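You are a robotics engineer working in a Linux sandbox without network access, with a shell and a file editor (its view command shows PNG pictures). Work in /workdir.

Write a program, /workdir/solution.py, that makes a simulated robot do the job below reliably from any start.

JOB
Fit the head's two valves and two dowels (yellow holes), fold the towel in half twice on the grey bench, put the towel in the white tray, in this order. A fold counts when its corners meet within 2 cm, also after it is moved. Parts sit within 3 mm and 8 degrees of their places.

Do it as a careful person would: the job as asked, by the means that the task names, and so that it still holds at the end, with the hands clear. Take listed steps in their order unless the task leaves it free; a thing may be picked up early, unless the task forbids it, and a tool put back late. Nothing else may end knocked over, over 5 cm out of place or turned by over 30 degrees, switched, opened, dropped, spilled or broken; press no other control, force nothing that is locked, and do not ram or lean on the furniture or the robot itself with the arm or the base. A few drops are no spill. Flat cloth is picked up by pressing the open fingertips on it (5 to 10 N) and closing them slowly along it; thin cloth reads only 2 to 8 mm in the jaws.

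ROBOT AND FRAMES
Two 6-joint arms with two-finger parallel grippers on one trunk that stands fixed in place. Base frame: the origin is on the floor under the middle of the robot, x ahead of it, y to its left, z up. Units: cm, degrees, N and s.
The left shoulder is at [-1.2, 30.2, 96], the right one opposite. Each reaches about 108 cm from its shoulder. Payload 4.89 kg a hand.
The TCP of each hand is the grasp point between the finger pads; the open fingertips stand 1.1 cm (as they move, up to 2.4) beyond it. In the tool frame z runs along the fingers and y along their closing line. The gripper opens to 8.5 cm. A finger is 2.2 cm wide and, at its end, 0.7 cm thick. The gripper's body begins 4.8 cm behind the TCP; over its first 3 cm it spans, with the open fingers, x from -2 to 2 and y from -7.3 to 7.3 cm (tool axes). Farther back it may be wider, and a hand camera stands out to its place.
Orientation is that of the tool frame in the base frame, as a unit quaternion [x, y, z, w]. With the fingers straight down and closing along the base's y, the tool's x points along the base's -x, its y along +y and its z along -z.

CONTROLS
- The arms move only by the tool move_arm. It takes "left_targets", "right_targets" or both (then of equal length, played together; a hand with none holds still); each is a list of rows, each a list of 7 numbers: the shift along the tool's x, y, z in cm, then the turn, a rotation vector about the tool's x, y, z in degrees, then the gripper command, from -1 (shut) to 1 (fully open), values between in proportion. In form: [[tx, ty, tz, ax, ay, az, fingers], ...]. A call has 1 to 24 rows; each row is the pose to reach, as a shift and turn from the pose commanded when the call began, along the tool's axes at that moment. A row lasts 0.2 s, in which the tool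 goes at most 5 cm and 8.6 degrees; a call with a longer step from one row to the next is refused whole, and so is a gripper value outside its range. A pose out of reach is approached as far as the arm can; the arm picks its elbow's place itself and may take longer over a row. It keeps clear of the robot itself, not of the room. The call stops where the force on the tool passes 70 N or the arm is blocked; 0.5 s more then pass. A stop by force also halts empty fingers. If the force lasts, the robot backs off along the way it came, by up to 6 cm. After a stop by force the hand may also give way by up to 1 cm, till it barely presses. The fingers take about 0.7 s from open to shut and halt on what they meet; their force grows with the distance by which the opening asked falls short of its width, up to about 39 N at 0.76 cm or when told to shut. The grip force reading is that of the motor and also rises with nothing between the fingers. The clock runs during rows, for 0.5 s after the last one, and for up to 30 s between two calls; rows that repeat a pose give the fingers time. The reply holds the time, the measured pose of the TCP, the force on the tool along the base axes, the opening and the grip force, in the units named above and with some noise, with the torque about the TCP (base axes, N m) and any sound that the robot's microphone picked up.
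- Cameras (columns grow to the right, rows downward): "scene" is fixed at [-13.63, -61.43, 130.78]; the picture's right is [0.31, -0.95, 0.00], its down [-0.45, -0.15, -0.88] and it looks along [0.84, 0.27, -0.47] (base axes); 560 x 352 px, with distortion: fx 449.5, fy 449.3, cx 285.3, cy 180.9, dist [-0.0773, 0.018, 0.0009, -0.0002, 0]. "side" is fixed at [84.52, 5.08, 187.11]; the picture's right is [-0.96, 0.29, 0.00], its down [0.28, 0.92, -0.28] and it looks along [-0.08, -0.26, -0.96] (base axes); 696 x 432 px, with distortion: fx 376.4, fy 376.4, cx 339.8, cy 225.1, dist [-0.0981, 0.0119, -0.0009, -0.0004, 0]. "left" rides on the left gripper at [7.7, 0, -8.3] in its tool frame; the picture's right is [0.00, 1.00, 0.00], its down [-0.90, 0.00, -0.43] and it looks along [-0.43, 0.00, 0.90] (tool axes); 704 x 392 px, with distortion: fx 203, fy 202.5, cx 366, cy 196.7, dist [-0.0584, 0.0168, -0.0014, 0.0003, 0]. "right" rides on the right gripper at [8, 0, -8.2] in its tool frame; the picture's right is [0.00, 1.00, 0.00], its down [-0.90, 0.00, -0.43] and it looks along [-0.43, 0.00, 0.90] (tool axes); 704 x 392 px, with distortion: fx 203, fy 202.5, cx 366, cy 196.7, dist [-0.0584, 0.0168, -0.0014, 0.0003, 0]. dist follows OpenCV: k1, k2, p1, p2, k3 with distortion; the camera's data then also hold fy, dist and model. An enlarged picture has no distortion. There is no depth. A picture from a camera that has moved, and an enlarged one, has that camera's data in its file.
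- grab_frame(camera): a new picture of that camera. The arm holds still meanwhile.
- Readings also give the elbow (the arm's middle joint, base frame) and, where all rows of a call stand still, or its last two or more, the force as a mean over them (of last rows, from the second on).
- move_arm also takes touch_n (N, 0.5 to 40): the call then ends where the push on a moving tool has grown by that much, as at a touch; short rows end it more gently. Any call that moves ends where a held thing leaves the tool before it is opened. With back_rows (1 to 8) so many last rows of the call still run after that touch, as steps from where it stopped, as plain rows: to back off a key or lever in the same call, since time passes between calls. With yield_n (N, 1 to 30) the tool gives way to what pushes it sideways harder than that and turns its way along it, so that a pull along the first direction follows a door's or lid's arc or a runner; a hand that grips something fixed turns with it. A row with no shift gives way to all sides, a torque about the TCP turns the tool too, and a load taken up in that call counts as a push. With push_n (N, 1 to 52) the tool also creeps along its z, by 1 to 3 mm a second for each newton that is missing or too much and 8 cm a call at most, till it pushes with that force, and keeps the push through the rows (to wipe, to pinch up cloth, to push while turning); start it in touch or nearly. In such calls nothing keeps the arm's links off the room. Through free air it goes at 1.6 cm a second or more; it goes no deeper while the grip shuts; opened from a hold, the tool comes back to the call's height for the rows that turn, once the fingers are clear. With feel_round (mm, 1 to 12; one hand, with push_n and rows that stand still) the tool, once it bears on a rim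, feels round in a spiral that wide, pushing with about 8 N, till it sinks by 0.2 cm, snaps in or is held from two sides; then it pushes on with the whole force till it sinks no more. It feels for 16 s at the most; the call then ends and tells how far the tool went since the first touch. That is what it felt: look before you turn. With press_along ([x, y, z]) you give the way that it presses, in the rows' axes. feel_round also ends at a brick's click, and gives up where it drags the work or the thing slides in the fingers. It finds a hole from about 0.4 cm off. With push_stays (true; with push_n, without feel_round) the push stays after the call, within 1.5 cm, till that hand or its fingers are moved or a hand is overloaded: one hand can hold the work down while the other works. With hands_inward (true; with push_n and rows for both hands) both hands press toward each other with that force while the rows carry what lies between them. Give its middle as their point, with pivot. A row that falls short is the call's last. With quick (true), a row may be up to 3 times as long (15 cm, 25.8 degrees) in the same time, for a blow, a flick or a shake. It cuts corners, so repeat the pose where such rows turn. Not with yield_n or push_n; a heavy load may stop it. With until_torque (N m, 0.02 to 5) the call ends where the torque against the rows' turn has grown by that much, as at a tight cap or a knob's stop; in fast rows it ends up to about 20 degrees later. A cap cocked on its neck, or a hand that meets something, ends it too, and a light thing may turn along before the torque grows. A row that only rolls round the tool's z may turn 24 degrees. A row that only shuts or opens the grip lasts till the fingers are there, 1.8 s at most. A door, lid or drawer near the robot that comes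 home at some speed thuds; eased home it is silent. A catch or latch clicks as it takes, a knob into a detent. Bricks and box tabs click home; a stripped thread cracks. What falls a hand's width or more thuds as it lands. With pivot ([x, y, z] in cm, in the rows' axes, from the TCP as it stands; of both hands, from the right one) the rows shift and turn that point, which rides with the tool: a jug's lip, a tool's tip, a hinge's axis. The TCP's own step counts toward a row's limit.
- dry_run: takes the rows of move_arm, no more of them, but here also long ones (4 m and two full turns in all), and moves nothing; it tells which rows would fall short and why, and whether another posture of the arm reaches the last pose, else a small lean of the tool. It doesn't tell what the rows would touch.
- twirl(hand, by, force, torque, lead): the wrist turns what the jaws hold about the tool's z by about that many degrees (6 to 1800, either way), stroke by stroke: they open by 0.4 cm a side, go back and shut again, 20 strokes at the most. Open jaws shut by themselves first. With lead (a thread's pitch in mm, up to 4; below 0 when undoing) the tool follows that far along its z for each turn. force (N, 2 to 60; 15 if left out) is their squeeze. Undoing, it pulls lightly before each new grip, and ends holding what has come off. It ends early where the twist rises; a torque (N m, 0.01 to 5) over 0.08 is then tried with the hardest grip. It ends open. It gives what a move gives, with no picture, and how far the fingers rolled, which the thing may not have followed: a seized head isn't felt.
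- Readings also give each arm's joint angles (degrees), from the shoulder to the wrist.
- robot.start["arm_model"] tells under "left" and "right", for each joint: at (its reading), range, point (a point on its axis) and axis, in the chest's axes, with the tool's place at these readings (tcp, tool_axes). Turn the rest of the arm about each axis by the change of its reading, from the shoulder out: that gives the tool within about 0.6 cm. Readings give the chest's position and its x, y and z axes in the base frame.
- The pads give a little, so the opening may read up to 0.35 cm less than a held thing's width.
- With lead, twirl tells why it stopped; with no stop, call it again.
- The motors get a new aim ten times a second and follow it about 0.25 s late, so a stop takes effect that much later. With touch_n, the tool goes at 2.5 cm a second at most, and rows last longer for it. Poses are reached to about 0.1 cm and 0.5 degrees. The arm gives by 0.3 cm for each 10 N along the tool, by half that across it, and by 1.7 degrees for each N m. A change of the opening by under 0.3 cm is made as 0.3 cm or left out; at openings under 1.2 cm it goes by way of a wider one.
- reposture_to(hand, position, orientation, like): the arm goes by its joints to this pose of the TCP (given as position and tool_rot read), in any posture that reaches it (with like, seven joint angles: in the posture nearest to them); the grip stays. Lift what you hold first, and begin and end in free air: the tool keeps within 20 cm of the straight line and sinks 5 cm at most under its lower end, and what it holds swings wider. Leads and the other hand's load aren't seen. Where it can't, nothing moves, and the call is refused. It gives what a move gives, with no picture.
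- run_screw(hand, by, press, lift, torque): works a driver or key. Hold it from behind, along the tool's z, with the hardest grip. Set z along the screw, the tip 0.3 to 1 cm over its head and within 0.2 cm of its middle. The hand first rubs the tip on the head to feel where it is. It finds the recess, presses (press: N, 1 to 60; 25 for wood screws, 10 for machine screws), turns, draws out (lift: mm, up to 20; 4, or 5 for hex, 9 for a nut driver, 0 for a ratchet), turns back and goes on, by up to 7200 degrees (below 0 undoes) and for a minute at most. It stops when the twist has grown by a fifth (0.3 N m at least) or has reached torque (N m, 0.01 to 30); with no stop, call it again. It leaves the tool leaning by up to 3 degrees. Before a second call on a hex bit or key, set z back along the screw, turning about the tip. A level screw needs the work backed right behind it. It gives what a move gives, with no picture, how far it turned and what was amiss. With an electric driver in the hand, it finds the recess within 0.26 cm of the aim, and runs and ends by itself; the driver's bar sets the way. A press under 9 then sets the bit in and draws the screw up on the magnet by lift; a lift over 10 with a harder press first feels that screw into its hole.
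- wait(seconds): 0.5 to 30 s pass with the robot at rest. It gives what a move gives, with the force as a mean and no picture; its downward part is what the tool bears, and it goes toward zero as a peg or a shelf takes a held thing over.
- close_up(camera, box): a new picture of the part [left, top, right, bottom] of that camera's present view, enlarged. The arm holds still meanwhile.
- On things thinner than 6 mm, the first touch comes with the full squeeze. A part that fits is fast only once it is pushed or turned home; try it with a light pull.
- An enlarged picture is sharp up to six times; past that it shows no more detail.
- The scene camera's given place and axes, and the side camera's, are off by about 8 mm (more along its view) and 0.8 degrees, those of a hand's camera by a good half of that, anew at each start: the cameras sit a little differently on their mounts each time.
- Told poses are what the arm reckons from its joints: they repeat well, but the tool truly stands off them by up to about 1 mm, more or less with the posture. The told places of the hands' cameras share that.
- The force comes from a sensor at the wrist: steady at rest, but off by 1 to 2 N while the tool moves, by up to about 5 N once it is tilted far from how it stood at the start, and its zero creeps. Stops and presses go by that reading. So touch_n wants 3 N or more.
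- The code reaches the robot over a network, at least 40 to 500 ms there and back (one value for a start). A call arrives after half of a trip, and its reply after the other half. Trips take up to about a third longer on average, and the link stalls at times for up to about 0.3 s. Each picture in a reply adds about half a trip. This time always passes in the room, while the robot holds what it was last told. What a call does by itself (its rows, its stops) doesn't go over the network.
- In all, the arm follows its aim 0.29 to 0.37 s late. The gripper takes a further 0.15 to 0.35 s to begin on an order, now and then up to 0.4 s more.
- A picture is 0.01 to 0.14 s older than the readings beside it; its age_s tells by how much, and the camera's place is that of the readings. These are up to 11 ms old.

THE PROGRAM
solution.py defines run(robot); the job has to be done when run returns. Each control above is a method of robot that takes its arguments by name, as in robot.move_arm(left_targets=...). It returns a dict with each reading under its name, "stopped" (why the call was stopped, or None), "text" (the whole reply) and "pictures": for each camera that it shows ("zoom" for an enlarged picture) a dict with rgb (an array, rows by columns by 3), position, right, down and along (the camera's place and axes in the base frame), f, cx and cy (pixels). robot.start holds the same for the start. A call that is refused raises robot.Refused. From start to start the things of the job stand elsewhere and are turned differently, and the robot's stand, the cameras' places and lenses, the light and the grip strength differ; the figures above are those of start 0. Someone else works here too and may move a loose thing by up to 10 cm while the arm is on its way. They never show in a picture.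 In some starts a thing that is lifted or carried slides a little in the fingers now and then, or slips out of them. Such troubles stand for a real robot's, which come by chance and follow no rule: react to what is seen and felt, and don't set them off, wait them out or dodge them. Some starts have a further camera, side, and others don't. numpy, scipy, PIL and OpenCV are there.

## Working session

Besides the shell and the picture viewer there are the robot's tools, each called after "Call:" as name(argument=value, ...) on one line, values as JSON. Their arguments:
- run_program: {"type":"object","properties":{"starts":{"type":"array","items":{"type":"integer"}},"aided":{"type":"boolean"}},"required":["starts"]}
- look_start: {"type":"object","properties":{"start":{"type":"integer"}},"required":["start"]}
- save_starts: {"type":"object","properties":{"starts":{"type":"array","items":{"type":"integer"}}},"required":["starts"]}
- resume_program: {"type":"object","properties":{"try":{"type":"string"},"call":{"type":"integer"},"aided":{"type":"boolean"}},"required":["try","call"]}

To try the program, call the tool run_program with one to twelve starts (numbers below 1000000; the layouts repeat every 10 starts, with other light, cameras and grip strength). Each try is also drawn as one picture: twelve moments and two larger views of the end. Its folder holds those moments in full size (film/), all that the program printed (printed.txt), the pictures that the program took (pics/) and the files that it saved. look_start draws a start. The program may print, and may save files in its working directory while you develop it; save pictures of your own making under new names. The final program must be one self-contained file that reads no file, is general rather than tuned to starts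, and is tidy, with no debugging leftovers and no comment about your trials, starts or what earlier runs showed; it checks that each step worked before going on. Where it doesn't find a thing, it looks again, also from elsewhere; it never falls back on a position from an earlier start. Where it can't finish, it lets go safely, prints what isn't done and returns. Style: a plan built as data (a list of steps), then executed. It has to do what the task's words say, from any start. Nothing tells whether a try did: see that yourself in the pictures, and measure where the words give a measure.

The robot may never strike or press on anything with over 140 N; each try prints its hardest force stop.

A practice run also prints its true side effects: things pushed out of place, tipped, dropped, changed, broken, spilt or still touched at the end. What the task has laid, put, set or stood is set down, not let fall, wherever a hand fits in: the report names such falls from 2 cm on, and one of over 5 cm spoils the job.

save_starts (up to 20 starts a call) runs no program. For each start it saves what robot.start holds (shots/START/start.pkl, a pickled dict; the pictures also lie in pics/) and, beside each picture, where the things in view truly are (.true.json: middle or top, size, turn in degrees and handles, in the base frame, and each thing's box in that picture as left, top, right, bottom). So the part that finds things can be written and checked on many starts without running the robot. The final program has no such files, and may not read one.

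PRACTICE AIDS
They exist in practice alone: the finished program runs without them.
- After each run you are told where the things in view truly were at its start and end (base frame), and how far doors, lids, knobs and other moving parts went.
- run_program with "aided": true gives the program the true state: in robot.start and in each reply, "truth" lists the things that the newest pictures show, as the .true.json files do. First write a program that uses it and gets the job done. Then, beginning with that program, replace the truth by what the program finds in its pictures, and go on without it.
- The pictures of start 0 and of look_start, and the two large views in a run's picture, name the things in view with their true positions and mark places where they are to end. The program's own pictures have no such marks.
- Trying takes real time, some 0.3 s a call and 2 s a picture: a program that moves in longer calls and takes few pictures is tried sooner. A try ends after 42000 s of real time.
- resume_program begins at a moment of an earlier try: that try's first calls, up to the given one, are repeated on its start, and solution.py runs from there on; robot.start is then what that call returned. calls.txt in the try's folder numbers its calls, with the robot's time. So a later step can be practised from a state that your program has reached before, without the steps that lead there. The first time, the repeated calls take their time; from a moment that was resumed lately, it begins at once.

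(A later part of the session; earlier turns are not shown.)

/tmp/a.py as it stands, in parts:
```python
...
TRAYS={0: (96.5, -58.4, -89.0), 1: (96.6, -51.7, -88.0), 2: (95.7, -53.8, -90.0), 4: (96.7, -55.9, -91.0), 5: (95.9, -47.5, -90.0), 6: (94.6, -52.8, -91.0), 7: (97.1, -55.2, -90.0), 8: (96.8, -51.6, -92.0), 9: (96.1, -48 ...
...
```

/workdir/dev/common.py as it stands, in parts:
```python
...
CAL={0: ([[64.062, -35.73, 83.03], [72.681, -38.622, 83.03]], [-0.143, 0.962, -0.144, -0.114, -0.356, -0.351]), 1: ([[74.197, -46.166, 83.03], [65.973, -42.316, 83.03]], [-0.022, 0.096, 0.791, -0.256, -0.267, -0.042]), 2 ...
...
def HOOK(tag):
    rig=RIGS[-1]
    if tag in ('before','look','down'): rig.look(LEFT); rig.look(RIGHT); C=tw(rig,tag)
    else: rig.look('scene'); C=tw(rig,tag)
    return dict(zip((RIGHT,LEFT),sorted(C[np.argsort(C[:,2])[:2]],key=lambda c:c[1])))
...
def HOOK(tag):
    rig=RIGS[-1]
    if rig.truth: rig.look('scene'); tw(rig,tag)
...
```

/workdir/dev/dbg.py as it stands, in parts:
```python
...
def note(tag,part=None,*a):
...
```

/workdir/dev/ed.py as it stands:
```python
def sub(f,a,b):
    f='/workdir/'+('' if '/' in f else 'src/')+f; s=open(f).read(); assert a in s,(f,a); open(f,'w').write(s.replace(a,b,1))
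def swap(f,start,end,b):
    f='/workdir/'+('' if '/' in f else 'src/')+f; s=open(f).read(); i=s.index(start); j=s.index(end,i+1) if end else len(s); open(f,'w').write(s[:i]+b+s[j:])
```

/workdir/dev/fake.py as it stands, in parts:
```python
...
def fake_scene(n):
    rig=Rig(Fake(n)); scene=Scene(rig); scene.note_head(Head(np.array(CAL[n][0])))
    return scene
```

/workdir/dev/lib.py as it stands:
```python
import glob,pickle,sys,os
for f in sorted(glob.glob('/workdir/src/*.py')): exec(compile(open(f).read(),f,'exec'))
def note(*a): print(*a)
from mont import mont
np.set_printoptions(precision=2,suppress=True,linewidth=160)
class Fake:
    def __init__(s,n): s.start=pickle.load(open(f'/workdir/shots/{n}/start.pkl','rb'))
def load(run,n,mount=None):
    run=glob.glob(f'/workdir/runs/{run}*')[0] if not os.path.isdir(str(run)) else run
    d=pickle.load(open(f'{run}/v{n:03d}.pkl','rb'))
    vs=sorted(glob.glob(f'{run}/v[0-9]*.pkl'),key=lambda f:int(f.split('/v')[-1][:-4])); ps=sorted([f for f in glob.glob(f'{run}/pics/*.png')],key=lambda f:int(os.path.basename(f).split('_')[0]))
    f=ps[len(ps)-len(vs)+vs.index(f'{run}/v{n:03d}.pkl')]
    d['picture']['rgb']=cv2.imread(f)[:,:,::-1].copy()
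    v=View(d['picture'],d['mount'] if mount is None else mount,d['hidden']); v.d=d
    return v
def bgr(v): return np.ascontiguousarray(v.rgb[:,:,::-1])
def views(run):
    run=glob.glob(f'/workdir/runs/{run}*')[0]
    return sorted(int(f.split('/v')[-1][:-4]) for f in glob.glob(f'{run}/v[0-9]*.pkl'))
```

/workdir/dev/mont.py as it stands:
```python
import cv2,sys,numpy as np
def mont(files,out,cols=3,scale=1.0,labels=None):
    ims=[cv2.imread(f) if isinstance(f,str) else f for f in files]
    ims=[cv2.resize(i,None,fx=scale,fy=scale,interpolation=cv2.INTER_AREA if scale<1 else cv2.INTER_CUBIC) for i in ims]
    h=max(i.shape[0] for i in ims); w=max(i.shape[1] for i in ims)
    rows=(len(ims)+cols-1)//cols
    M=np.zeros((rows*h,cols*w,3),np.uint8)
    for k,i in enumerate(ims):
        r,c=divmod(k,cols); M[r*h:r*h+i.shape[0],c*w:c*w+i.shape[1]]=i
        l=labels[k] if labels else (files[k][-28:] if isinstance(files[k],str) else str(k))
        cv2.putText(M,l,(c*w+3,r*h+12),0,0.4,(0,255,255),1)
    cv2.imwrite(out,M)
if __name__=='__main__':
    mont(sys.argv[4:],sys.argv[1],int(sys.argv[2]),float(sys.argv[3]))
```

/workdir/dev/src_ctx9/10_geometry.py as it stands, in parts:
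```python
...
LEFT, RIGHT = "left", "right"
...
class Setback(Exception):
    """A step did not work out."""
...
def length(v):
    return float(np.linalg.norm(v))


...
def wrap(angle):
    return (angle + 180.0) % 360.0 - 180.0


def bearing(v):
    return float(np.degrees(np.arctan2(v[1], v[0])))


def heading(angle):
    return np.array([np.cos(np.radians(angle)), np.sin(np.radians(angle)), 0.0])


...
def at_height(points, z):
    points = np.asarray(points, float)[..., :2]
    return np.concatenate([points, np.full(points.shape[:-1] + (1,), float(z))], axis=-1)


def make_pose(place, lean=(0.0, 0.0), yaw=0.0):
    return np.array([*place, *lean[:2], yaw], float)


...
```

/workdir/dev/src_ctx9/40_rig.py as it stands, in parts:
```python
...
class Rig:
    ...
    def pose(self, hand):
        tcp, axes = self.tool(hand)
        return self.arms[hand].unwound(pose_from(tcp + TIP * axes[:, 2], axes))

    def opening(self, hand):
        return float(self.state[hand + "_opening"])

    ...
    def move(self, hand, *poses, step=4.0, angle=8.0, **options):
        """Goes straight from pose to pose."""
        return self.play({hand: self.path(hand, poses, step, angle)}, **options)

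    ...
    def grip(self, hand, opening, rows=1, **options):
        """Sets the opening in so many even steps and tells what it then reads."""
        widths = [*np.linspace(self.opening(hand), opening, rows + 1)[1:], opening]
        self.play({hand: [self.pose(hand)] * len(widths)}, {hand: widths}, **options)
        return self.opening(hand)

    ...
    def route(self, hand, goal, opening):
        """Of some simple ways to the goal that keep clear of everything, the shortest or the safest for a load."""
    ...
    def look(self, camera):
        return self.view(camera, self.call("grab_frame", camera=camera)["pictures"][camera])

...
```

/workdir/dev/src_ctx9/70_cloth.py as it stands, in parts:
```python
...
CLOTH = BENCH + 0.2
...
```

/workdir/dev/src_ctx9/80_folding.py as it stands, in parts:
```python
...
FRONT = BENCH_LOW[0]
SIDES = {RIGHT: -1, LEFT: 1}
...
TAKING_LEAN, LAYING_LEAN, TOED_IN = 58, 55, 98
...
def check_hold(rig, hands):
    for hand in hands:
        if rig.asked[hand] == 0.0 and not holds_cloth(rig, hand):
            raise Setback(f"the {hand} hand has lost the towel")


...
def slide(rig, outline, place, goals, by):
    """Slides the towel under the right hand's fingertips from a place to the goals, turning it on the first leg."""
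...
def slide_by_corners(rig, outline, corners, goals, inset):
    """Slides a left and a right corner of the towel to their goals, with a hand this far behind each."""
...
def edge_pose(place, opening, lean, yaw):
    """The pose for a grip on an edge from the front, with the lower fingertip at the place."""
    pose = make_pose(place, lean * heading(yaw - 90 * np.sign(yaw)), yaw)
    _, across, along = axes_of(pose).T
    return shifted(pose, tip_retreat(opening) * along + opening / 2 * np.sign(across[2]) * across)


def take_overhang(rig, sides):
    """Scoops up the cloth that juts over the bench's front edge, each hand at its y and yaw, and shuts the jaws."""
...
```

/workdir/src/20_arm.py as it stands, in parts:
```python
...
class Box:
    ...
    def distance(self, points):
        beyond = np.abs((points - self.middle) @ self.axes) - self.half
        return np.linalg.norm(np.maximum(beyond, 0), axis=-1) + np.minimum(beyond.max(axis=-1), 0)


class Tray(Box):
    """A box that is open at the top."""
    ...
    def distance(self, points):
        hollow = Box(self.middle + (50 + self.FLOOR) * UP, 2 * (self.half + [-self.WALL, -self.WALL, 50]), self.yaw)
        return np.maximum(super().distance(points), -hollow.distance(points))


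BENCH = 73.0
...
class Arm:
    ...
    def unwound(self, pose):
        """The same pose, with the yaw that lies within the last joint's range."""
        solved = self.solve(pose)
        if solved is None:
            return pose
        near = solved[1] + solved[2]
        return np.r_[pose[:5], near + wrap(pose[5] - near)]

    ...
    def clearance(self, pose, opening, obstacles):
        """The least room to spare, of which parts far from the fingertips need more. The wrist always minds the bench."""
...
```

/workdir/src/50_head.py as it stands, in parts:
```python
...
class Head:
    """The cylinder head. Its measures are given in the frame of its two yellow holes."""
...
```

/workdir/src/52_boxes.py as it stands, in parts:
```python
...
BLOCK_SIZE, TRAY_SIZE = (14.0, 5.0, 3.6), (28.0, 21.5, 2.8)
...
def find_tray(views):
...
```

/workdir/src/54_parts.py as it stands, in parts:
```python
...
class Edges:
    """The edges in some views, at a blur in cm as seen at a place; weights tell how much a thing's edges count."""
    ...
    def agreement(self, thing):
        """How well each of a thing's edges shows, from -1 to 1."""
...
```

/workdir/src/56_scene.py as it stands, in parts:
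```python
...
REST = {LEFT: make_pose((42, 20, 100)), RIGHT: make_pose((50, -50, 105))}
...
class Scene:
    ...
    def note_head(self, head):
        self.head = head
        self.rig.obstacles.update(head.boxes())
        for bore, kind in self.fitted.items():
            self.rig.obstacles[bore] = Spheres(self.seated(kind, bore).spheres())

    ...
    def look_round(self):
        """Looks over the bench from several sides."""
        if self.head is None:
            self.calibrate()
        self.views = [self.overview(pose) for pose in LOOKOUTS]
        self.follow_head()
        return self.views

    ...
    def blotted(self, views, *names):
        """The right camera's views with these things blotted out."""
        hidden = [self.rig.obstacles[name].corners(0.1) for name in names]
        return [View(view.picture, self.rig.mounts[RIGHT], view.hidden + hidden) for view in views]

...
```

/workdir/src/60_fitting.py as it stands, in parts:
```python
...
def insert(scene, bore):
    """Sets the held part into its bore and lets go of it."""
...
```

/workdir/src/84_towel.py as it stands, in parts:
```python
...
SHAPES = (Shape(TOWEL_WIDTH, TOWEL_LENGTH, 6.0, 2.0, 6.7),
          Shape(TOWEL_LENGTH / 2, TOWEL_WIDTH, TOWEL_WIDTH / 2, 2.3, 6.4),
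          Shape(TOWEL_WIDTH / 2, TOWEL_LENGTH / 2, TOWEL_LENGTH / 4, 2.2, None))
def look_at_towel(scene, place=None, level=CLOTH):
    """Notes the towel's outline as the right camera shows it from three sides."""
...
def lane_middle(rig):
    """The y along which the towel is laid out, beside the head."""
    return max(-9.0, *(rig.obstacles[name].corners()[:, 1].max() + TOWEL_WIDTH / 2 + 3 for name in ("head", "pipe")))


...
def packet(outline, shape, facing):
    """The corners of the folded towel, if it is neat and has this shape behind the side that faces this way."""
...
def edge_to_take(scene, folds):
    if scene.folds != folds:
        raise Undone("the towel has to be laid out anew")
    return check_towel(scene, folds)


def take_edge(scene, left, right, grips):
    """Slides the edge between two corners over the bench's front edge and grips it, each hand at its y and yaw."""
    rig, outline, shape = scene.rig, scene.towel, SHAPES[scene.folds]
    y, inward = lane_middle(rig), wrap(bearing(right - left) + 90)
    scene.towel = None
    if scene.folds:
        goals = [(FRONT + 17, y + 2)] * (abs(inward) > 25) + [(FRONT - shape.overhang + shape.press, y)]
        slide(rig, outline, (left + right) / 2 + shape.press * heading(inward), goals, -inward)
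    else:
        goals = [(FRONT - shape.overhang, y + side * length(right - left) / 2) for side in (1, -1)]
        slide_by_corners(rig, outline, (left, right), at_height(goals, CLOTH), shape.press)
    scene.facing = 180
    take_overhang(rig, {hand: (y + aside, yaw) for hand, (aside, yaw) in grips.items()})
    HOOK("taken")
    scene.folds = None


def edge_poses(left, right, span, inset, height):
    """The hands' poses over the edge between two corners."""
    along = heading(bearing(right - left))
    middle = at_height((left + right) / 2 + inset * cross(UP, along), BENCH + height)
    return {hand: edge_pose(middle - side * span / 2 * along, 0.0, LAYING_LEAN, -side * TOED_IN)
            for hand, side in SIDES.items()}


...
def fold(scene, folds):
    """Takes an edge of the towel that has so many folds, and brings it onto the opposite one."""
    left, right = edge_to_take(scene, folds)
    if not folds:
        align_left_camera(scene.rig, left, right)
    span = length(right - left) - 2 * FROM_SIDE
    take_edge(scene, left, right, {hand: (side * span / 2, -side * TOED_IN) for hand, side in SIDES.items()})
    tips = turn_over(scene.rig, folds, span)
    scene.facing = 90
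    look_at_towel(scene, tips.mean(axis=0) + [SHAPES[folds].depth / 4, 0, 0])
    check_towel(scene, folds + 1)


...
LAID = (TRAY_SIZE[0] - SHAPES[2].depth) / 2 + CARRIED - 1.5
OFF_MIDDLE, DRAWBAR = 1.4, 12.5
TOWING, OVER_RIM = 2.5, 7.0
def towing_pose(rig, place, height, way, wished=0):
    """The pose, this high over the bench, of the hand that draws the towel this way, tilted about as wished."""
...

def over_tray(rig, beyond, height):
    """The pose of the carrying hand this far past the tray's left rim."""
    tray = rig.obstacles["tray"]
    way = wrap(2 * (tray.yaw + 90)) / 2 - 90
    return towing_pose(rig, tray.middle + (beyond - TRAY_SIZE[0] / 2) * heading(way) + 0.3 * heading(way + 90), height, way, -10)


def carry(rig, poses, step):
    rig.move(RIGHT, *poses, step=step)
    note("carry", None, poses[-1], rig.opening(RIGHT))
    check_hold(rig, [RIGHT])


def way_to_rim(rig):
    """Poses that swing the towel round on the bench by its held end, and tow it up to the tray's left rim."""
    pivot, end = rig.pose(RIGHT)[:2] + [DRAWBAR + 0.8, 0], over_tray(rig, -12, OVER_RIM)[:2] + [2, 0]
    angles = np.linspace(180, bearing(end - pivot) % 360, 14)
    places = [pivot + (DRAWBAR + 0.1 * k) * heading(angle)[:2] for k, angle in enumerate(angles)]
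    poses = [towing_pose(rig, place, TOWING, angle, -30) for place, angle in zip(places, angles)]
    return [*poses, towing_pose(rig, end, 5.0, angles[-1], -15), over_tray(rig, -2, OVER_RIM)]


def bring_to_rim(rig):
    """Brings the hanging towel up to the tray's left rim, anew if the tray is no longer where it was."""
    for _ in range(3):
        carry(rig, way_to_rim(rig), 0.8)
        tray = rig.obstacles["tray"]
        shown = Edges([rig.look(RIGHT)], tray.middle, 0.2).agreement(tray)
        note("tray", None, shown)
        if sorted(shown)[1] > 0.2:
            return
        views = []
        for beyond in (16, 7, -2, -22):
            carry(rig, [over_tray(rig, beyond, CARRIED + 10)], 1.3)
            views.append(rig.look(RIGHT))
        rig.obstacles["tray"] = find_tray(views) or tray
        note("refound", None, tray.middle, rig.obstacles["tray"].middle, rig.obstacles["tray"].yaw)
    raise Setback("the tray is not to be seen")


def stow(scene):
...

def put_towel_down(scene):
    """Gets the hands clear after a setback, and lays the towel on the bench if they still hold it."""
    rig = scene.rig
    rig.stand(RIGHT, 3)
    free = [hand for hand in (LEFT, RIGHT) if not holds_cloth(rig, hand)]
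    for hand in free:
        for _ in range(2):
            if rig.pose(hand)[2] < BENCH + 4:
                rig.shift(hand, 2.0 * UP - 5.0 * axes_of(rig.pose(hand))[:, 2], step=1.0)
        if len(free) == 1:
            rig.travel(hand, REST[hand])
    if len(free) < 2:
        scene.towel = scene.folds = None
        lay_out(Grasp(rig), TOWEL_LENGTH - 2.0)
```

```bash
cd /workdir && cat src/50_head.py | sed -n 1,200p
```

```text
# ---------------------------------------------------------------- finding the head

DECK = BENCH + 10.03
RING_RADIUS, RING_SPACING = 0.815, 9.08


def circle(centre, radius, count=48):
    """Points on level circles, one row of them for each radius."""
    return centre + np.multiply.outer(radius, np.array([heading(a) for a in np.arange(count) * 360 / count]))


def fit_circle(points):
    """The centre, radius and scatter of points on a level circle."""
    flat = points[:, :2]
    *centre, rest = np.linalg.lstsq(np.c_[2 * flat, np.ones(len(flat))], (flat ** 2).sum(axis=1), rcond=None)[0]
    radii = np.linalg.norm(flat - centre, axis=1)
    return np.array([*centre, points[0, 2]]), radii.mean(), radii.std()


def outlines(mask, least=1):
    found = cv2.findContours(mask.astype(np.uint8), cv2.RETR_EXTERNAL, cv2.CHAIN_APPROX_NONE)[0]
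    return sorted((line[:, 0] for line in found if len(line) >= least), key=cv2.contourArea, reverse=True)


def yellowness(view):
    """How yellow each pixel is, and whether it is as yellow as the rings round the dowel holes."""
    image = view.smooth(0.8)
    yellow = np.minimum(image[..., 0], 1.15 * image[..., 1]) - image[..., 2]
    return yellow, (yellow > 0.36 * image.max(axis=2)) & (yellow > 14)


def yellow_rings(view):
    """The centre and the outer edge's pixels of each yellow ring that shows whole."""
    yellow, mask = yellowness(view)
    rings = []
    for line in outlines(mask, 16):
        hull = cv2.convexHull(line)[:, 0]
        if len(hull) < 6:
            continue
        centre, radius, scatter = fit_circle(view.on_level(hull, DECK))
        if abs(radius - RING_RADIUS) > 0.17 or scatter > 0.06:
            continue
        radii = np.linspace(radius - 0.15, radius + 0.2, 36)
        values = view.sample(yellow, circle(centre, radii))
        values = values - values[-4:].mean(axis=0)
        inside = np.clip(values / np.maximum(values[:4].mean(axis=0), 1), 0, 1).sum(axis=0)
        edge = centre + circle(np.zeros(3), 1.0) * (radii[0] + 0.01 * (inside - 0.5))[:, None]
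        rings.append((centre, view.project(edge)))
    return rings


def ring_pair(rings, slack):
    """The two rings that lie most nearly as far apart as the dowel holes, or None."""
    def error(pair):
        return abs(length(pair[0][0] - pair[1][0]) - RING_SPACING)

    return min((pair for pair in itertools.combinations(rings, 2) if error(pair) < slack), key=error, default=None)


def fit_rings(views, holes):
    """The places of the two dowel holes and the camera's mount with which the views agree best."""
    seen = [(view.picture, np.linalg.norm(holes - centre, axis=1).argmin(), edge)
            for view in views for centre, edge in ring_pair(yellow_rings(view), 1.0) or ()]
    if len(seen) < 8:
        raise Setback("the yellow holes do not show")

    def misfit(values):
        errors = [np.linalg.norm(View(picture, values[4:]).on_level(edge, DECK)[:, :2] - values[2 * k:2 * k + 2], axis=1)
                  - RING_RADIUS for picture, k, edge in seen]
        return np.concatenate([*errors, 0.05 * values[4:], [20 * (length(values[:2] - values[2:4]) - RING_SPACING)]])

    fit = least_squares(misfit, np.r_[holes[0][:2], holes[1][:2], np.zeros(6)], loss="soft_l1", f_scale=0.03)
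    note("calibrated", None, len(seen), fit.x, np.percentile(np.abs(fit.fun), [50, 95]) * 10)
    if np.percentile(np.abs(fit.fun), 95) > 0.2:
        raise Setback("the views of the yellow holes disagree")
    return at_height(fit.x[:4].reshape(2, 2), DECK), fit.x[4:]


class Head:
    """The cylinder head. Its measures are given in the frame of its two yellow holes."""

    BORES = {"big guide": (1.055, -0.985, -4.0), "small guide": (-1.305, 0.905, -4.0),
             "first hole": (-RING_SPACING / 2, 0.0, 0.0), "second hole": (RING_SPACING / 2, 0.0, 0.0)}
    BOLT_HOLES = ((0.25, -5.0, 0.0), (-0.9, 4.9, 0.0))

    def __init__(self, holes):
        self.holes, self.middle = holes, holes.mean(axis=0)
        self.yaw = bearing(holes[1] - holes[0])

    @classmethod
    def seen_in(cls, views, holes):
        """Of the two ways round that the head may lie, the one whose bolt holes are dark."""
        def contrast(head):
            values = [view.sample(view.smooth(1.0)[..., 1], circle(head.place(hole), [0.3, 0.8]))
                      for view in views for hole in cls.BOLT_HOLES]
            return np.mean([np.log((outer + 10) / (inner + 10)) * (inner > 0) * (outer > 0) for inner, outer in values])

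        return max((cls(holes), cls(holes[::-1])), key=contrast)

    def followed(self, view):
        """The head as the view shows it near its known place, or None if it is not there."""
        blur = 0.09 * view.focal[0] / length(self.middle - view.place)
        yellow = cv2.GaussianBlur(yellowness(view)[1].astype(np.float32), (0, 0), blur)

        def moved(values):
            return self.middle + [*values[:2], 0.0] + (self.holes - self.middle) @ turn(10 * values[2] * UP).T

        def overlap(values):
            rings = [view.sample(yellow, circle(hole, RING_RADIUS + np.array([-0.09, 0.09]))) for hole in moved(values)]
            return np.mean([inner - outer for inner, outer in rings]) - 0.1 * length(values)

        values, score = climb(overlap, np.zeros(3), np.full(3, 0.1))
        return Head(moved(values)) if score > 0.17 else None

    def place(self, local):
        return self.middle + turn(self.yaw * UP) @ local

    def mouth(self, bore):
        return self.place(self.BORES[bore])

    def boxes(self):
        return {"head": Box(self.place((-0.25, 0.6, -5.0)), (17.8, 17.5, 10.0), self.yaw - 125.2),
                "pipe": Box(self.place((7.6, -6.8, -6.0)), (3.4, 4.4, 8.0), self.yaw - 125.2)}
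```

```bash
cd /workdir && cat dev/fake.py; grep -h "SETBACK" runs/0[5-8]*/log.txt | sed 's/^[0-9]* [0-9]*s //' | cut -c1-90 | sed 's/\[.*//' | sort | uniq -c | sort -rn | head -40; grep -h " tray " runs/08*/log.txt | head -20; grep -l "lost the towel" runs/*/log.txt
```

```text
import sys; sys.path.insert(0,'/workdir/dev')
from lib import *
import lib
lib.note=lambda *a:None
_s=open('/workdir/dev/common.py').read()
for l in _s.split('\n'):
    if l.startswith(('CAL=','TRAYS=')): exec(l)
def fake_scene(n):
    rig=Rig(Fake(n)); scene=Scene(rig); scene.note_head(Head(np.array(CAL[n][0])))
    return scene
     58 SETBACK Setback("the towel's near edge does not lie flat") 
     36 SETBACK Setback('the towel does not lie open') 
     29 SETBACK Setback('no part is where one seemed to be') 
     10 SETBACK Setback('the views of the yellow holes disagree') 
      9 SETBACK Undone('the towel has to be laid out anew') 
      9 SETBACK Setback('there is no free place for the small valve') 
      7 SETBACK Setback('the right hand did not arrive (right hand out of reach, approached as far
      7 SETBACK Setback('the fingers missed the towel') 
      6 SETBACK Setback('the head has moved') 
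      5 SETBACK Setback('the right hand has lost the towel') 
      5 SETBACK Setback('the hand has no room at the dowel') 
      4 SETBACK Setback('the hands have no room to carry the towel') 
      4 SETBACK Setback("the towel's corners do not meet") 
      3 SETBACK Setback('the small valve is not yet home') 
      3 SETBACK Setback('the small valve is not in the fingers') 
      3 SETBACK Setback('the small valve did not find its bore') 
      2 SETBACK Setback('the right hand did not arrive (stopped in row 5 (right hand): the held th
      2 SETBACK Setback('the right hand did not arrive (stopped in row 3 (right hand): the arm was
      2 SETBACK Setback('the right hand did not arrive (stopped in row 10 (right hand): the held t
      2 SETBACK Setback('the left hand has no clear way to 
      2 SETBACK Setback("the towel's lower edge does not lie where it should") 
      1 SETBACK the hands have no room to carry the towel
      1 SETBACK Undone('the dowel is not in its bore') 
      1 SETBACK Undone('the big valve is not in its bore') 
      1 SETBACK Setback('the right hand did not arrive (stopped in row 7 (right hand): the arm was
      1 SETBACK Setback('the right hand did not arrive (stopped in row 1 (right hand): the arm was
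      1 SETBACK Setback('the left hand has no room at 
      1 SETBACK Setback('the left hand has lost the towel') 
      1 SETBACK Setback('the left hand did not arrive (stopped in row 7 (right hand): the held thi
      1 SETBACK Setback('the big valve is not in the fingers') 
      1 SETBACK Setback('the big valve did not find its bore') 
      1 SETBACK Setback('something is in the way at the small valve') 
      1 SETBACK Refused('row 8 steps farther than a row can; nothing moved')   File "solution.py",
      1 SETBACK Refused('row 5 steps farther than a row can; nothing moved')   File "solution.py",
      1 SETBACK Refused('row 11 steps farther than a row can; nothing moved')   File "solution.py"
540 1193s tray [0.0, 0.47, 0.5, 0.62]
474 1027s tray [0.0, 0.45, 0.49, 0.62]
459 940s tray [0.0, 0.57, 0.42, 0.65]
496 978s tray [0.0, 0.55, 0.39, 0.54]
462 968s tray [0.0, 0.38, 0.49, 0.59]
505 1108s tray [0.0, 0.36, 0.38, 0.62]
691 1489s tray [0.27, 0.37, 0.45, 0.58]
448 933s tray [0.0, 0.38, 0.51, 0.59]
553 1227s tray [0.0, 0.37, 0.45, 0.65]
455 995s tray [0.0, 0.56, 0.51, 0.62]
37 949s tray [0.49, 0.65, 0.15, 0.64]
34 939s tray [0.43, 0.62, 0.0, 0.59]
runs/067_start49/log.txt
runs/079_start60/log.txt
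runs/079_start65/log.txt
runs/079_start67/log.txt
runs/084_start70/log.txt
runs/084_start80/log.txt
```

```bash
cd /workdir && cat src/20_arm.py; grep -n "class Tray" -A28 src/10_geometry.py
```

```text
# ---------------------------------------------------------------- arms and clearance

class Box:
    """An upright box that the arms keep clear of."""

    def __init__(self, middle, size, yaw=0.0):
        self.middle, self.half = np.asarray(middle, float), np.asarray(size, float) / 2
        self.yaw, self.axes = yaw, turn([0.0, 0.0, yaw])

    @classmethod
    def spanning(cls, low, high):
        return cls(np.add(low, high) / 2, np.subtract(high, low))

    def corners(self, margin=0.0):
        return self.middle + (CUBE * (self.half + margin)) @ self.axes.T

    def edges(self, eye):
        """For each edge of the top, points on it and its direction."""
        corners = self.corners()[[1, 3, 7, 5]]
        return [(np.linspace(a, b, 22)[2:-2], unit(b - a)) for a, b in zip(corners, np.roll(corners, -1, axis=0))]

    def distance(self, points):
        beyond = np.abs((points - self.middle) @ self.axes) - self.half
        return np.linalg.norm(np.maximum(beyond, 0), axis=-1) + np.minimum(beyond.max(axis=-1), 0)


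class Tray(Box):
    """A box that is open at the top."""

    WALL, FLOOR = 0.6, 0.4

    def distance(self, points):
        hollow = Box(self.middle + (50 + self.FLOOR) * UP, 2 * (self.half + [-self.WALL, -self.WALL, 50]), self.yaw)
        return np.maximum(super().distance(points), -hollow.distance(points))


BENCH = 73.0
BENCH_LOW, BENCH_HIGH = np.array([57.3, -74.5]), np.array([109.6, 16.8])
ROOM = {"bench": Box.spanning((*BENCH_LOW, 0), (*BENCH_HIGH, BENCH)),
        "side wall": Box.spanning((-50, -100, 0), (130, -75, 250)),
        "door": Box.spanning((-50, -100, 0), (41, -72.3, 250)),
        "back wall": Box.spanning((110, -100, 0), (130, 100, 250)),
        "shelf": Box.spanning((69.7, 20, 0), (115, 120, 200))}


@functools.cache
def hand_spheres(opening):
    """Spheres (x, y, z, radius) that cover the hand, in tool axes from the shut fingertips."""
    end, gap = -tip_retreat(opening), opening / 2
    spheres = [(0, 0, z, 4.6) for z in (-14, -17, -20, -23)] + [(0, 0, -28, 5.8)]
    spheres += [(-4.2, 0, -11.8, 2.6), (-4.2, 0, -13.8, 2.6), (8.2, 0.7, -12.4, 2.8), (8.2, -0.7, -12.4, 2.8)]
    for side in (-1, 1):
        spheres += [(x, side * (gap + 0.35), end - 0.35, 0.4) for x in (-0.75, 0, 0.75)]
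        spheres += [(x, side * (gap + 0.65), end - z, 0.7) for x in (-0.5, 0.5) for z in (1.4, 2.4, 3.4)]
        spheres += [(x * width, side * (gap + y), end - z, 0.7) for x in (-1, 0, 1)
                    for width, y, z in ((1.4, 0.75, 4.45), (0.7, 1.6, 4.7), (0.85, 2.5, 5.1))]
        joint = np.array([0, side * (gap + 2.1), end - 6.5, 1.75])
        knuckle = np.array([0, side * (5.4 + 0.1 * opening), -9.3 - 0.2 * opening, 1.9])
        spheres += [*np.linspace(joint, knuckle, 4), (0, side * 1.5, -9.5, 2.7)]
    return np.array(spheres, float)


class Arm:
    """Kinematics of one arm in its elbow-up, wrist-down posture."""

    def __init__(self, model, chest):
        points, axes = np.array(model["point"]), np.array(model["axis"])
        self.base = points[0] + chest
        self.offset = (points[5] - points[0]) @ axes[1]
        self.forearm_offset = (points[4] - points[0]) @ axes[1]
        self.upper = length(cross(points[3] - points[1], axes[1]))
        self.fore = length(points[4] - points[3])
        self.wrist = abs((points[6] - points[5]) @ axes[5])
        self.hand = abs((np.array(model["tcp"]) - points[5]) @ axes[6]) + TIP
        self.load = np.zeros((0, 4))

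    def solve(self, pose):
        """Spheres that cover the arm's links, the roll of the last joint and the arm's bearing."""
        axes = axes_of(pose)
        centre = pose[:3] - self.hand * axes[:, 2] - self.base
        radius = length(centre[:2])
        if radius < 25:
            return None
        aim = bearing(centre) - np.degrees(np.arcsin(self.offset / radius))
        out, side = heading(aim), heading(aim + 90)
        link = cross(side, axes[:, 2])
        if length(link) < 0.35:
            return None
        link = unit(link)
        wrist = centre + self.wrist * link - self.offset * side
        span = length(wrist)
        if not 25 < span < self.upper + self.fore - 1.0:
            return None
        along = (self.upper ** 2 - self.fore ** 2 + span ** 2) / (2 * span)
        elbow = along * wrist / span + np.sqrt(self.upper ** 2 - along ** 2) * cross(wrist / span, side)
        pitch = (np.arctan2((wrist - elbow) @ -UP, (wrist - elbow) @ out) + np.arctan2(link @ -UP, link @ -out))
        if link @ out > 0.5 or np.degrees(pitch) > 179:
            return None
        inward = np.sign(self.offset) * side
        spheres = [(*(p + self.forearm_offset * side), 5.0) for p in np.linspace(elbow, wrist, 8)]
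        spheres += [(*(wrist - 0.5 * inward), 5.1), (*(wrist + 7 * inward), 5.0), (*elbow, 8.0)]
        spheres += [(*(centre + k * link), 5.3) for k in (5.0, self.wrist + 1.5)]
        spheres = np.array(spheres) + [*self.base, 0.0]
        roll = np.degrees(np.arctan2(link @ axes[:, 1], link @ axes[:, 0]))
        return spheres, roll, aim

    def unwound(self, pose):
        """The same pose, with the yaw that lies within the last joint's range."""
        solved = self.solve(pose)
        if solved is None:
            return pose
        near = solved[1] + solved[2]
        return np.r_[pose[:5], near + wrap(pose[5] - near)]

    def spheres(self, pose, opening):
        """Spheres that cover the hand, its load and the arm, or None where the pose is out of reach."""
        solved = self.solve(pose)
        if solved is None or abs(solved[1]) > 168 or abs(pose[5] - solved[1] - solved[2]) > 120:
            return None
        hand = np.vstack([hand_spheres(round(opening, 1)), self.load])
        hand[:, :3] = pose[:3] + hand[:, :3] @ axes_of(pose).T
        return np.vstack([hand, solved[0]])

    def clearance(self, pose, opening, obstacles):
        """The least room to spare, of which parts far from the fingertips need more. The wrist always minds the bench."""
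        spheres = self.spheres(pose, opening)
        if spheres is None:
            return -100.0
        radii = spheres[:, 3] + np.minimum(0.025 * np.linalg.norm(spheres[:, :3] - pose[:3], axis=1), 0.6)
        over_bench = (ROOM["bench"].distance(spheres[-5:, :3]) - radii[-5:]).min() - 1.0
        return float(min(over_bench, *((thing.distance(spheres[:, :3]) - radii).min() for thing in obstacles)))


class Spheres:
    """An obstacle that is made up of spheres."""

    def __init__(self, spheres):
        self.spheres = np.asarray(spheres, float)

    def distance(self, points):
        apart = np.linalg.norm(points[..., None, :] - self.spheres[:, :3], axis=-1)
        return (apart - self.spheres[:, 3]).min(axis=-1)
```

```bash
cd /workdir && for r in 067_start49 079_start60 079_start65 079_start67 084_start70 084_start80; do echo == $r; grep -B4 "lost the towel" runs/$r/log.txt | cut -c1-170; done; cat dev/lib.py
```

```text
== 067_start49
296 568s pinched ['right', 73.09, [-0.6, -0.7, 7.3], 0.12] ['left', 73.39, [-0.3, 0.4, 9.1], 0.36]
298 576s at [65.33, -9.05, 112.54, 0.33, 17.73] ['right', [-3.0, 3.0, 90.0], 0.12] ['left', [12.0, -5.0, -90.0], 0.28]
   [300] stopped in row 14 (right hand): the held thing left the tool; the commanded pose is now the measured one {}
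300 581s at [65.34, -9.06, 112.54, 0.14, 22.66] ['right', [2.0, -2.0, 90.0], 0.0] ['left', [12.0, 0.0, -90.0], 0.28]
300 581s SETBACK Setback('the right hand has lost the towel') 
== 079_start60
277 582s pressed ['right', 73.55, [0.3, -1.7, 6.1]] ['left', 73.72, [-0.1, 0.3, 6.1]]
278 590s pinched ['right', 73.5, [-0.9, -1.0, 7.1], 0.11] ['left', 73.66, [-0.4, 1.2, 8.1], 0.25]
   [279] stopped in row 8 (right hand): the held thing left the tool; the commanded pose is now the measured one {}
279 593s at [87.08, -0.06, 79.94, 49.8, 17.91] ['right', [9.0, 3.0, 99.0], 0.0] ['left', [54.0, -4.0, -28.0], 0.25]
279 593s SETBACK Setback('the right hand has lost the towel') 
== 079_start65
505 1109s pressed ['right', 73.63, [-1.8, -0.5, 6.6]]
506 1117s pinched ['right', 73.6, [-0.1, -0.1, 7.9], 0.9]
   [507] stopped in row 5 (right hand): the held thing left the tool; the commanded pose is now the measured one {}
507 1119s at [96.26, 7.5, 77.45, 0.0, 0.0] ['right', [30.0, 4.0, 46.0], 0.0]
507 1119s SETBACK Setback('the right hand has lost the towel') 
== 079_start67
342 744s pressed ['right', 73.44, [0.2, 0.0, 6.5]] ['left', 73.68, [2.1, 2.3, 9.2]]
343 751s pinched ['right', 73.42, [1.1, 1.3, 7.3], 0.29] ['left', 73.64, [3.1, 1.3, 10.9], 0.21]
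   [344] stopped in row 7 (left hand): the held thing left the tool; the commanded pose is now the measured one {}
344 754s at [85.22, -0.43, 79.52, 67.59, 18.82] ['right', [14.0, 2.0, 158.0], 0.29] ['left', [42.0, 0.0, -23.0], 0.0]
344 754s SETBACK Setback('the left hand has lost the towel') 
== 084_start70
307 586s pressed ['right', 73.64, [-0.3, -0.6, 7.2]] ['left', 73.74, [-2.2, 0.1, 6.3]]
308 599s pinched ['right', 73.6, [-0.4, 0.5, 7.3], 0.12] ['left', 73.61, [-0.4, 0.6, 7.0], 0.23]
   [309] stopped in row 10 (right hand): the held thing left the tool; the commanded pose is now the measured one {}
309 602s at [88.41, 0.49, 82.18, 51.52, 18.95] ['right', [15.0, 1.0, 106.0], 0.0] ['left', [57.0, -1.0, -35.0], 0.21]
309 602s SETBACK Setback('the right hand has lost the towel') 
== 084_start80
326 578s pressed ['right', 73.62, [0.6, -1.5, 6.7]] ['left', 73.72, [-1.9, 0.6, 6.4]]
327 586s pinched ['right', 73.63, [-0.2, -0.8, 8.5], 0.12] ['left', 73.69, [-1.2, 0.2, 7.6], 0.24]
   [329] stopped in row 18 (right hand): the held thing left the tool; the commanded pose is now the measured one {}
329 596s at [65.34, -0.29, 112.54, -0.26, 18.12] ['right', [-6.0, 2.0, 90.0], 0.0] ['left', [19.0, 3.0, -90.0], 0.24]
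329 596s SETBACK Setback('the right hand has lost the towel') 
import glob,pickle,sys,os
for f in sorted(glob.glob('/workdir/src/*.py')): exec(compile(open(f).read(),f,'exec'))
def note(*a): print(*a)
from mont import mont
np.set_printoptions(precision=2,suppress=True,linewidth=160)
class Fake:
    def __init__(s,n): s.start=pickle.load(open(f'/workdir/shots/{n}/start.pkl','rb'))
def load(run,n,mount=None):
    run=glob.glob(f'/workdir/runs/{run}*')[0] if not os.path.isdir(str(run)) else run
    d=pickle.load(open(f'{run}/v{n:03d}.pkl','rb'))
    vs=sorted(glob.glob(f'{run}/v[0-9]*.pkl'),key=lambda f:int(f.split('/v')[-1][:-4])); ps=sorted([f for f in glob.glob(f'{run}/pics/*.png')],key=lambda f:int(os.path.basename(f).split('_')[0]))
    f=ps[len(ps)-len(vs)+vs.index(f'{run}/v{n:03d}.pkl')]
    d['picture']['rgb']=cv2.imread(f)[:,:,::-1].copy()
    v=View(d['picture'],d['mount'] if mount is None else mount,d['hidden']); v.d=d
    return v
def bgr(v): return np.ascontiguousarray(v.rgb[:,:,::-1])
def views(run):
    run=glob.glob(f'/workdir/runs/{run}*')[0]
    return sorted(int(f.split('/v')[-1][:-4]) for f in glob.glob(f'{run}/v[0-9]*.pkl'))
```

```bash
cd /workdir && grep -h -A9 -E "pinched.*, 0\.(0[1-9]|1[0-7])\]" runs/0[67]*/log.txt runs/08*/log.txt | grep -E "pinched|SETBACK|pull" | cut -c1-150; echo; grep -h -B1 "missed the towel" runs/0[678]*/log.txt | cut -c1-150
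```

```text
350 817s pinched ['right', 73.53, [0.2, -0.5, 8.0], 0.35] ['left', 73.44, [-0.1, -0.7, 6.1], 0.15]
356 836s pull 23.2
296 568s pinched ['right', 73.09, [-0.6, -0.7, 7.3], 0.12] ['left', 73.39, [-0.3, 0.4, 9.1], 0.36]
300 581s SETBACK Setback('the right hand has lost the towel') 
283 686s pinched ['right', 73.34, [-1.4, 2.0, 7.2], 0.15] ['left', 73.65, [3.2, 0.0, 8.9], 0.2]
294 709s pull 11.9
285 715s pinched ['right', 73.34, [0.0, -0.1, 6.8], 0.04] ['left', 73.76, [-0.8, -3.2, 7.6], 0.23]
286 717s SETBACK Setback('the fingers missed the towel') 
43 92s pinched ['right', 73.34, [-2.0, -0.1, 6.8], 0.27] ['left', 73.69, [1.9, 0.4, 8.7], 0.15]
49 110s pull 26.38
278 590s pinched ['right', 73.5, [-0.9, -1.0, 7.1], 0.11] ['left', 73.66, [-0.4, 1.2, 8.1], 0.25]
279 593s SETBACK Setback('the right hand has lost the towel') 
306 601s pinched ['right', 73.41, [0.0, 0.1, 6.4], 0.27] ['left', 73.63, [-2.2, -0.4, 7.2], 0.16]
315 622s pull 25.42
308 599s pinched ['right', 73.6, [-0.4, 0.5, 7.3], 0.12] ['left', 73.61, [-0.4, 0.6, 7.0], 0.23]
309 602s SETBACK Setback('the right hand has lost the towel') 
341 607s pinched ['right', 73.33, [-0.1, -0.3, 6.7], 0.0] ['left', 73.4, [0.6, -0.5, 7.3], 0.15]
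342 608s SETBACK Setback('the fingers missed the towel') 
373 680s pinched ['right', 73.18, [-0.6, 0.0, 6.8], 0.22] ['left', 73.54, [-1.4, 0.2, 6.8], 0.18]
327 586s pinched ['right', 73.63, [-0.2, -0.8, 8.5], 0.12] ['left', 73.69, [-1.2, 0.2, 7.6], 0.24]
329 596s SETBACK Setback('the right hand has lost the towel') 

   [286] None {'stops so far': 1}
286 717s SETBACK Setback('the fingers missed the towel') 
--
275 521s pinched ['right', 73.48, [-0.1, 0.0, 7.2], 0.0] ['left', 73.56, [-2.4, 0.1, 8.3], 0.28]
276 523s SETBACK Setback('the fingers missed the towel') 
--
341 607s pinched ['right', 73.33, [-0.1, -0.3, 6.7], 0.0] ['left', 73.4, [0.6, -0.5, 7.3], 0.15]
342 608s SETBACK Setback('the fingers missed the towel') 
--
281 513s pinched ['right', 73.36, [-0.5, -1.3, 7.3], 0.32] ['left', 73.65, [1.0, -0.1, 8.0], 0.0]
282 514s SETBACK Setback('the fingers missed the towel') 
--
   [595] None {'hardest press of base, trunk or arm so far': '46 N', 'stops so far': 2}
595 1293s SETBACK Setback('the fingers missed the towel') 
```

```bash
cd /workdir && cat > dev/p1.py <<'E'
from ed import *
f='84_towel.py'
swap(f,'def take_edge(','def edge_poses(','''def take_edge(scene, left, right, y, grips):
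    """Slides the edge between two corners over the bench's front edge at this y, and grips it there.

    Each grip tells how far to the left of the edge's middle a hand takes it, and at what yaw.
    """
    rig, outline, shape = scene.rig, scene.towel, SHAPES[scene.folds]
    inward = wrap(bearing(right - left) + 90)
    scene.towel = None
    if scene.folds:
        goals = [(FRONT + 17, lane_middle(rig) + 2)] * (abs(inward) > 25) + [(FRONT - shape.overhang + shape.press, y)]
        slide(rig, outline, (left + right) / 2 + shape.press * heading(inward), goals, -inward)
    else:
        goals = [(FRONT - shape.overhang, y + side * length(right - left) / 2) for side in (1, -1)]
        slide_by_corners(rig, outline, (left, right), at_height(goals, CLOTH), shape.press)
    scene.facing = 180
    take_overhang(rig, {hand: (y + aside, yaw) for hand, (aside, yaw) in grips.items()})
    HOOK("taken")


''')
sub(f,'''    take_edge(scene, left, right, {hand: (side * span / 2, -side * TOED_IN) for hand, side in SIDES.items()})
''','''    grips = {hand: (side * span / 2, -side * TOED_IN) for hand, side in SIDES.items()}
    take_edge(scene, left, right, lane_middle(scene.rig), grips)
    scene.folds = None
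''')
swap(f,'def over_tray(','def put_towel_down(','''def over_tray(rig, beyond, height):
    """The pose of the towing hand this far past the tray's left rim."""
    tray = rig.obstacles["tray"]
    way = wrap(2 * (tray.yaw + 90)) / 2 - 90
    place = tray.middle + (beyond - TRAY_SIZE[0] / 2) * heading(way) + 0.3 * heading(way + 90)
    return towing_pose(rig, place, height, way, -10)


def carry(rig, poses, step):
    rig.move(RIGHT, *poses, step=step)
    note("carry", None, poses[-1], rig.opening(RIGHT))
    check_hold(rig, [RIGHT])


def way_to_rim(rig):
    """Poses that swing the towel round on the bench by its held end, and tow it up to the tray's left rim."""
    pivot, end = rig.pose(RIGHT)[:2] + [DRAWBAR + 0.8, 0], over_tray(rig, -12, OVER_RIM)[:2] + [2, 0]
    angles = np.linspace(180, bearing(end - pivot) % 360, 14)
    places = [pivot + (DRAWBAR + 0.1 * k) * heading(angle)[:2] for k, angle in enumerate(angles)]
    poses = [towing_pose(rig, place, TOWING, angle, -30) for place, angle in zip(places, angles)]
    return [*poses, towing_pose(rig, end, 5.0, angles[-1], -15), over_tray(rig, -2, OVER_RIM)]


def stow(scene):
    """Takes the folded towel by its short closed side and tows it over the rim into the tray."""
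    rig = scene.rig
    tray = rig.obstacles["tray"] = find_tray(scene.blotted(scene.look_round(), "head", "pipe")) or rig.obstacles["tray"]
    take_edge(scene, *edge_to_take(scene, 2), max(lane_middle(rig), 2.0), {RIGHT: (-OFF_MIDDLE, -90)})
    carry(rig, way_to_rim(rig), 0.8)
    shown = Edges([rig.look(RIGHT)], tray.middle, 0.2).agreement(tray)
    note("tray", None, shown)
    if sorted(shown)[1] < 0.18:
        raise Setback("the tray has moved")
    carry(rig, [over_tray(rig, *spot) for spot in ((4, OVER_RIM), (9, 6.2), (13, 5), (17, 3.8), (LAID, 2.2))], 1.0)
    rig.grip(RIGHT, 1.6)
    scene.facing = -90
    carry(rig, [over_tray(rig, *spot) for spot in ((LAID + 1, 3.4), (LAID + 2, 3.9), (LAID + 2, 8.4))], 0.7)
    corners = packet(look_at_towel(scene, tray.middle, CLOTH + Tray.FLOOR + 0.4), SHAPES[2], scene.facing)
    if (np.abs((corners - tray.middle) @ tray.axes) > tray.half).any():
        raise Setback("the towel does not lie within the tray")


''')
E
python3 dev/p1.py; cat > /tmp/t1.py <<'E'
import sys; sys.path.insert(0,'/workdir/dev')
from fake import *
import time
for n in range(10):
  for sh in ((0,0),(0,10),(7,7),(10,0)):
    scene=fake_scene(n); rig=scene.rig
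    scene.note_head(Head(np.array(CAL[n][0])+[*sh,0]))
    rig.obstacles['tray']=Tray((*TRAYS[n][:2],BENCH+1.4),TRAY_SIZE,TRAYS[n][2])
    y=max(lane_middle(rig),2.0)
    P={LEFT:REST[LEFT],RIGHT:REST[RIGHT]}
    rig.pose=lambda h:rig.arms[h].unwound(P[h])
    try:
        p0=edge_pose((FRONT-4.5,y-1.4,BENCH-2.5),7.0,TAKING_LEAN,-90)
        c0=rig.clearance(RIGHT,p0,7.0)
        P[RIGHT]=make_pose((65,y,79),yaw=90)
        rig.route(RIGHT,p0,8.5)
        P[RIGHT]=edge_pose((FRONT-.45,y-1.4,BENCH+.1),0.0,TAKING_LEAN,-90)
        way=way_to_rim(rig)
        way+=[over_tray(rig,*s) for s in ((4, OVER_RIM), (9, 6.2), (13, 5), (17, 3.8), (LAID, 2.2))]
        path=rig.path(RIGHT,way,0.8)
        cs=[rig.clearance(RIGHT,p,0.5) for p in path[4:]]
        hd=min(rig.obstacles[k].distance(path[:,:3]*[1,1,0]+[0,0,75]).min() for k in('head','pipe'))
        print(n,sh,'y %.1f'%y,'c0 %.1f'%c0,'min %.2f at %d/%d'%(min(cs),np.argmin(cs),len(cs)),'head %.1f'%hd,'yaw',path[:,5].min().round(),path[:,5].max().round())
    except Setback as e: print(n,sh,y,e)
E
python3 /tmp/t1.py
```

```text
0 (0, 0) y 2.0 c0 3.5 min 0.78 at 124/125 head 11.4 yaw -90.0 40.0
0 (0, 10) y 3.5 c0 3.5 min 0.60 at 42/130 head 2.9 yaw -90.0 39.0
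0 (7, 7) y 2.0 c0 3.5 min -0.22 at 36/128 head 5.6 yaw -90.0 40.0
0 (10, 0) y 2.0 c0 3.5 min 0.78 at 124/125 head 6.5 yaw -90.0 40.0
1 (0, 0) y 2.0 c0 3.5 min 1.66 at 123/124 head 14.6 yaw -90.0 47.0
1 (0, 10) y 2.0 c0 3.5 min 0.01 at 32/124 head 9.8 yaw -90.0 47.0
1 (7, 7) y 2.0 c0 3.5 min 0.95 at 31/124 head 7.4 yaw -90.0 47.0
1 (10, 0) y 2.0 c0 3.5 min 1.66 at 123/124 head 4.6 yaw -90.0 47.0
2 (0, 0) y 2.0 c0 3.5 min 1.63 at 123/124 head 14.8 yaw -90.0 44.0
2 (0, 10) y 2.0 c0 3.5 min -0.77 at 30/125 head 9.0 yaw -90.0 44.0
2 (7, 7) y 2.0 c0 3.5 min 1.59 at 49/124 head 7.8 yaw -90.0 44.0
2 (10, 0) y 2.0 c0 3.5 min 1.63 at 123/124 head 4.8 yaw -90.0 44.0
3 (0, 0) y 2.0 c0 3.5 min 1.63 at 123/124 head 11.9 yaw -90.0 44.0
3 (0, 10) y 2.0 c0 3.5 min -1.15 at 37/129 head 5.2 yaw -90.0 44.0
3 (7, 7) y 2.0 c0 3.5 min 0.92 at 47/124 head 5.2 yaw -90.0 44.0
3 (10, 0) 2.0 the right hand has no room
4 (0, 0) y 2.0 c0 3.5 min 0.82 at 35/127 head 9.0 yaw -90.0 44.0
4 (0, 10) y 6.2 c0 3.5 min -0.59 at 36/136 head 3.3 yaw -90.0 40.0
4 (7, 7) y 3.2 c0 3.5 min 0.36 at 43/131 head 3.3 yaw -90.0 43.0
4 (10, 0) y 2.0 c0 3.5 min 0.07 at 29/127 head 6.1 yaw -90.0 44.0
5 (0, 0) y 2.0 c0 3.5 min 1.68 at 125/126 head 9.6 yaw -90.0 52.0
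5 (0, 10) y 2.0 c0 3.5 min 1.68 at 125/126 head 9.6 yaw -90.0 52.0
5 (7, 7) 2.0 the right hand has no room
5 (10, 0) 2.0 the right hand has no room
6 (0, 0) y 2.0 c0 3.5 min 1.24 at 117/124 head 14.4 yaw -90.0 45.0
6 (0, 10) y 2.0 c0 3.5 min 0.32 at 29/124 head 8.9 yaw -90.0 45.0
6 (7, 7) y 2.0 c0 3.5 min 1.24 at 117/124 head 8.6 yaw -90.0 45.0
6 (10, 0) y 2.0 c0 3.5 min 1.24 at 117/124 head 4.4 yaw -90.0 45.0
7 (0, 0) y 2.0 c0 3.5 min 1.14 at 120/127 head 13.2 yaw -90.0 44.0
7 (0, 10) y 2.0 c0 3.5 min 0.48 at 24/130 head 3.3 yaw -90.0 44.0
7 (7, 7) y 2.0 c0 3.5 min 0.43 at 35/128 head 6.3 yaw -90.0 44.0
7 (10, 0) y 2.0 c0 3.5 min 1.14 at 120/127 head 5.2 yaw -90.0 44.0
8 (0, 0) y 2.0 c0 3.5 min 0.77 at 128/129 head 15.5 yaw -90.0 49.0
8 (0, 10) y 2.0 c0 3.5 min 0.57 at 38/129 head 8.3 yaw -90.0 49.0
8 (7, 7) y 2.0 c0 3.5 min 0.77 at 128/129 head 8.8 yaw -90.0 49.0
8 (10, 0) y 2.0 c0 3.5 min 0.77 at 128/129 head 5.5 yaw -90.0 49.0
9 (0, 0) y 2.0 c0 3.5 min 1.33 at 124/125 head 14.7 yaw -90.0 50.0
9 (0, 10) y 2.0 c0 3.5 min 0.85 at 26/125 head 9.9 yaw -90.0 50.0
9 (7, 7) y 2.0 c0 3.5 min 1.33 at 124/125 head 7.6 yaw -90.0 50.0
9 (10, 0) y 2.0 c0 3.5 min 1.33 at 124/125 head 4.7 yaw -90.0 50.0
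```

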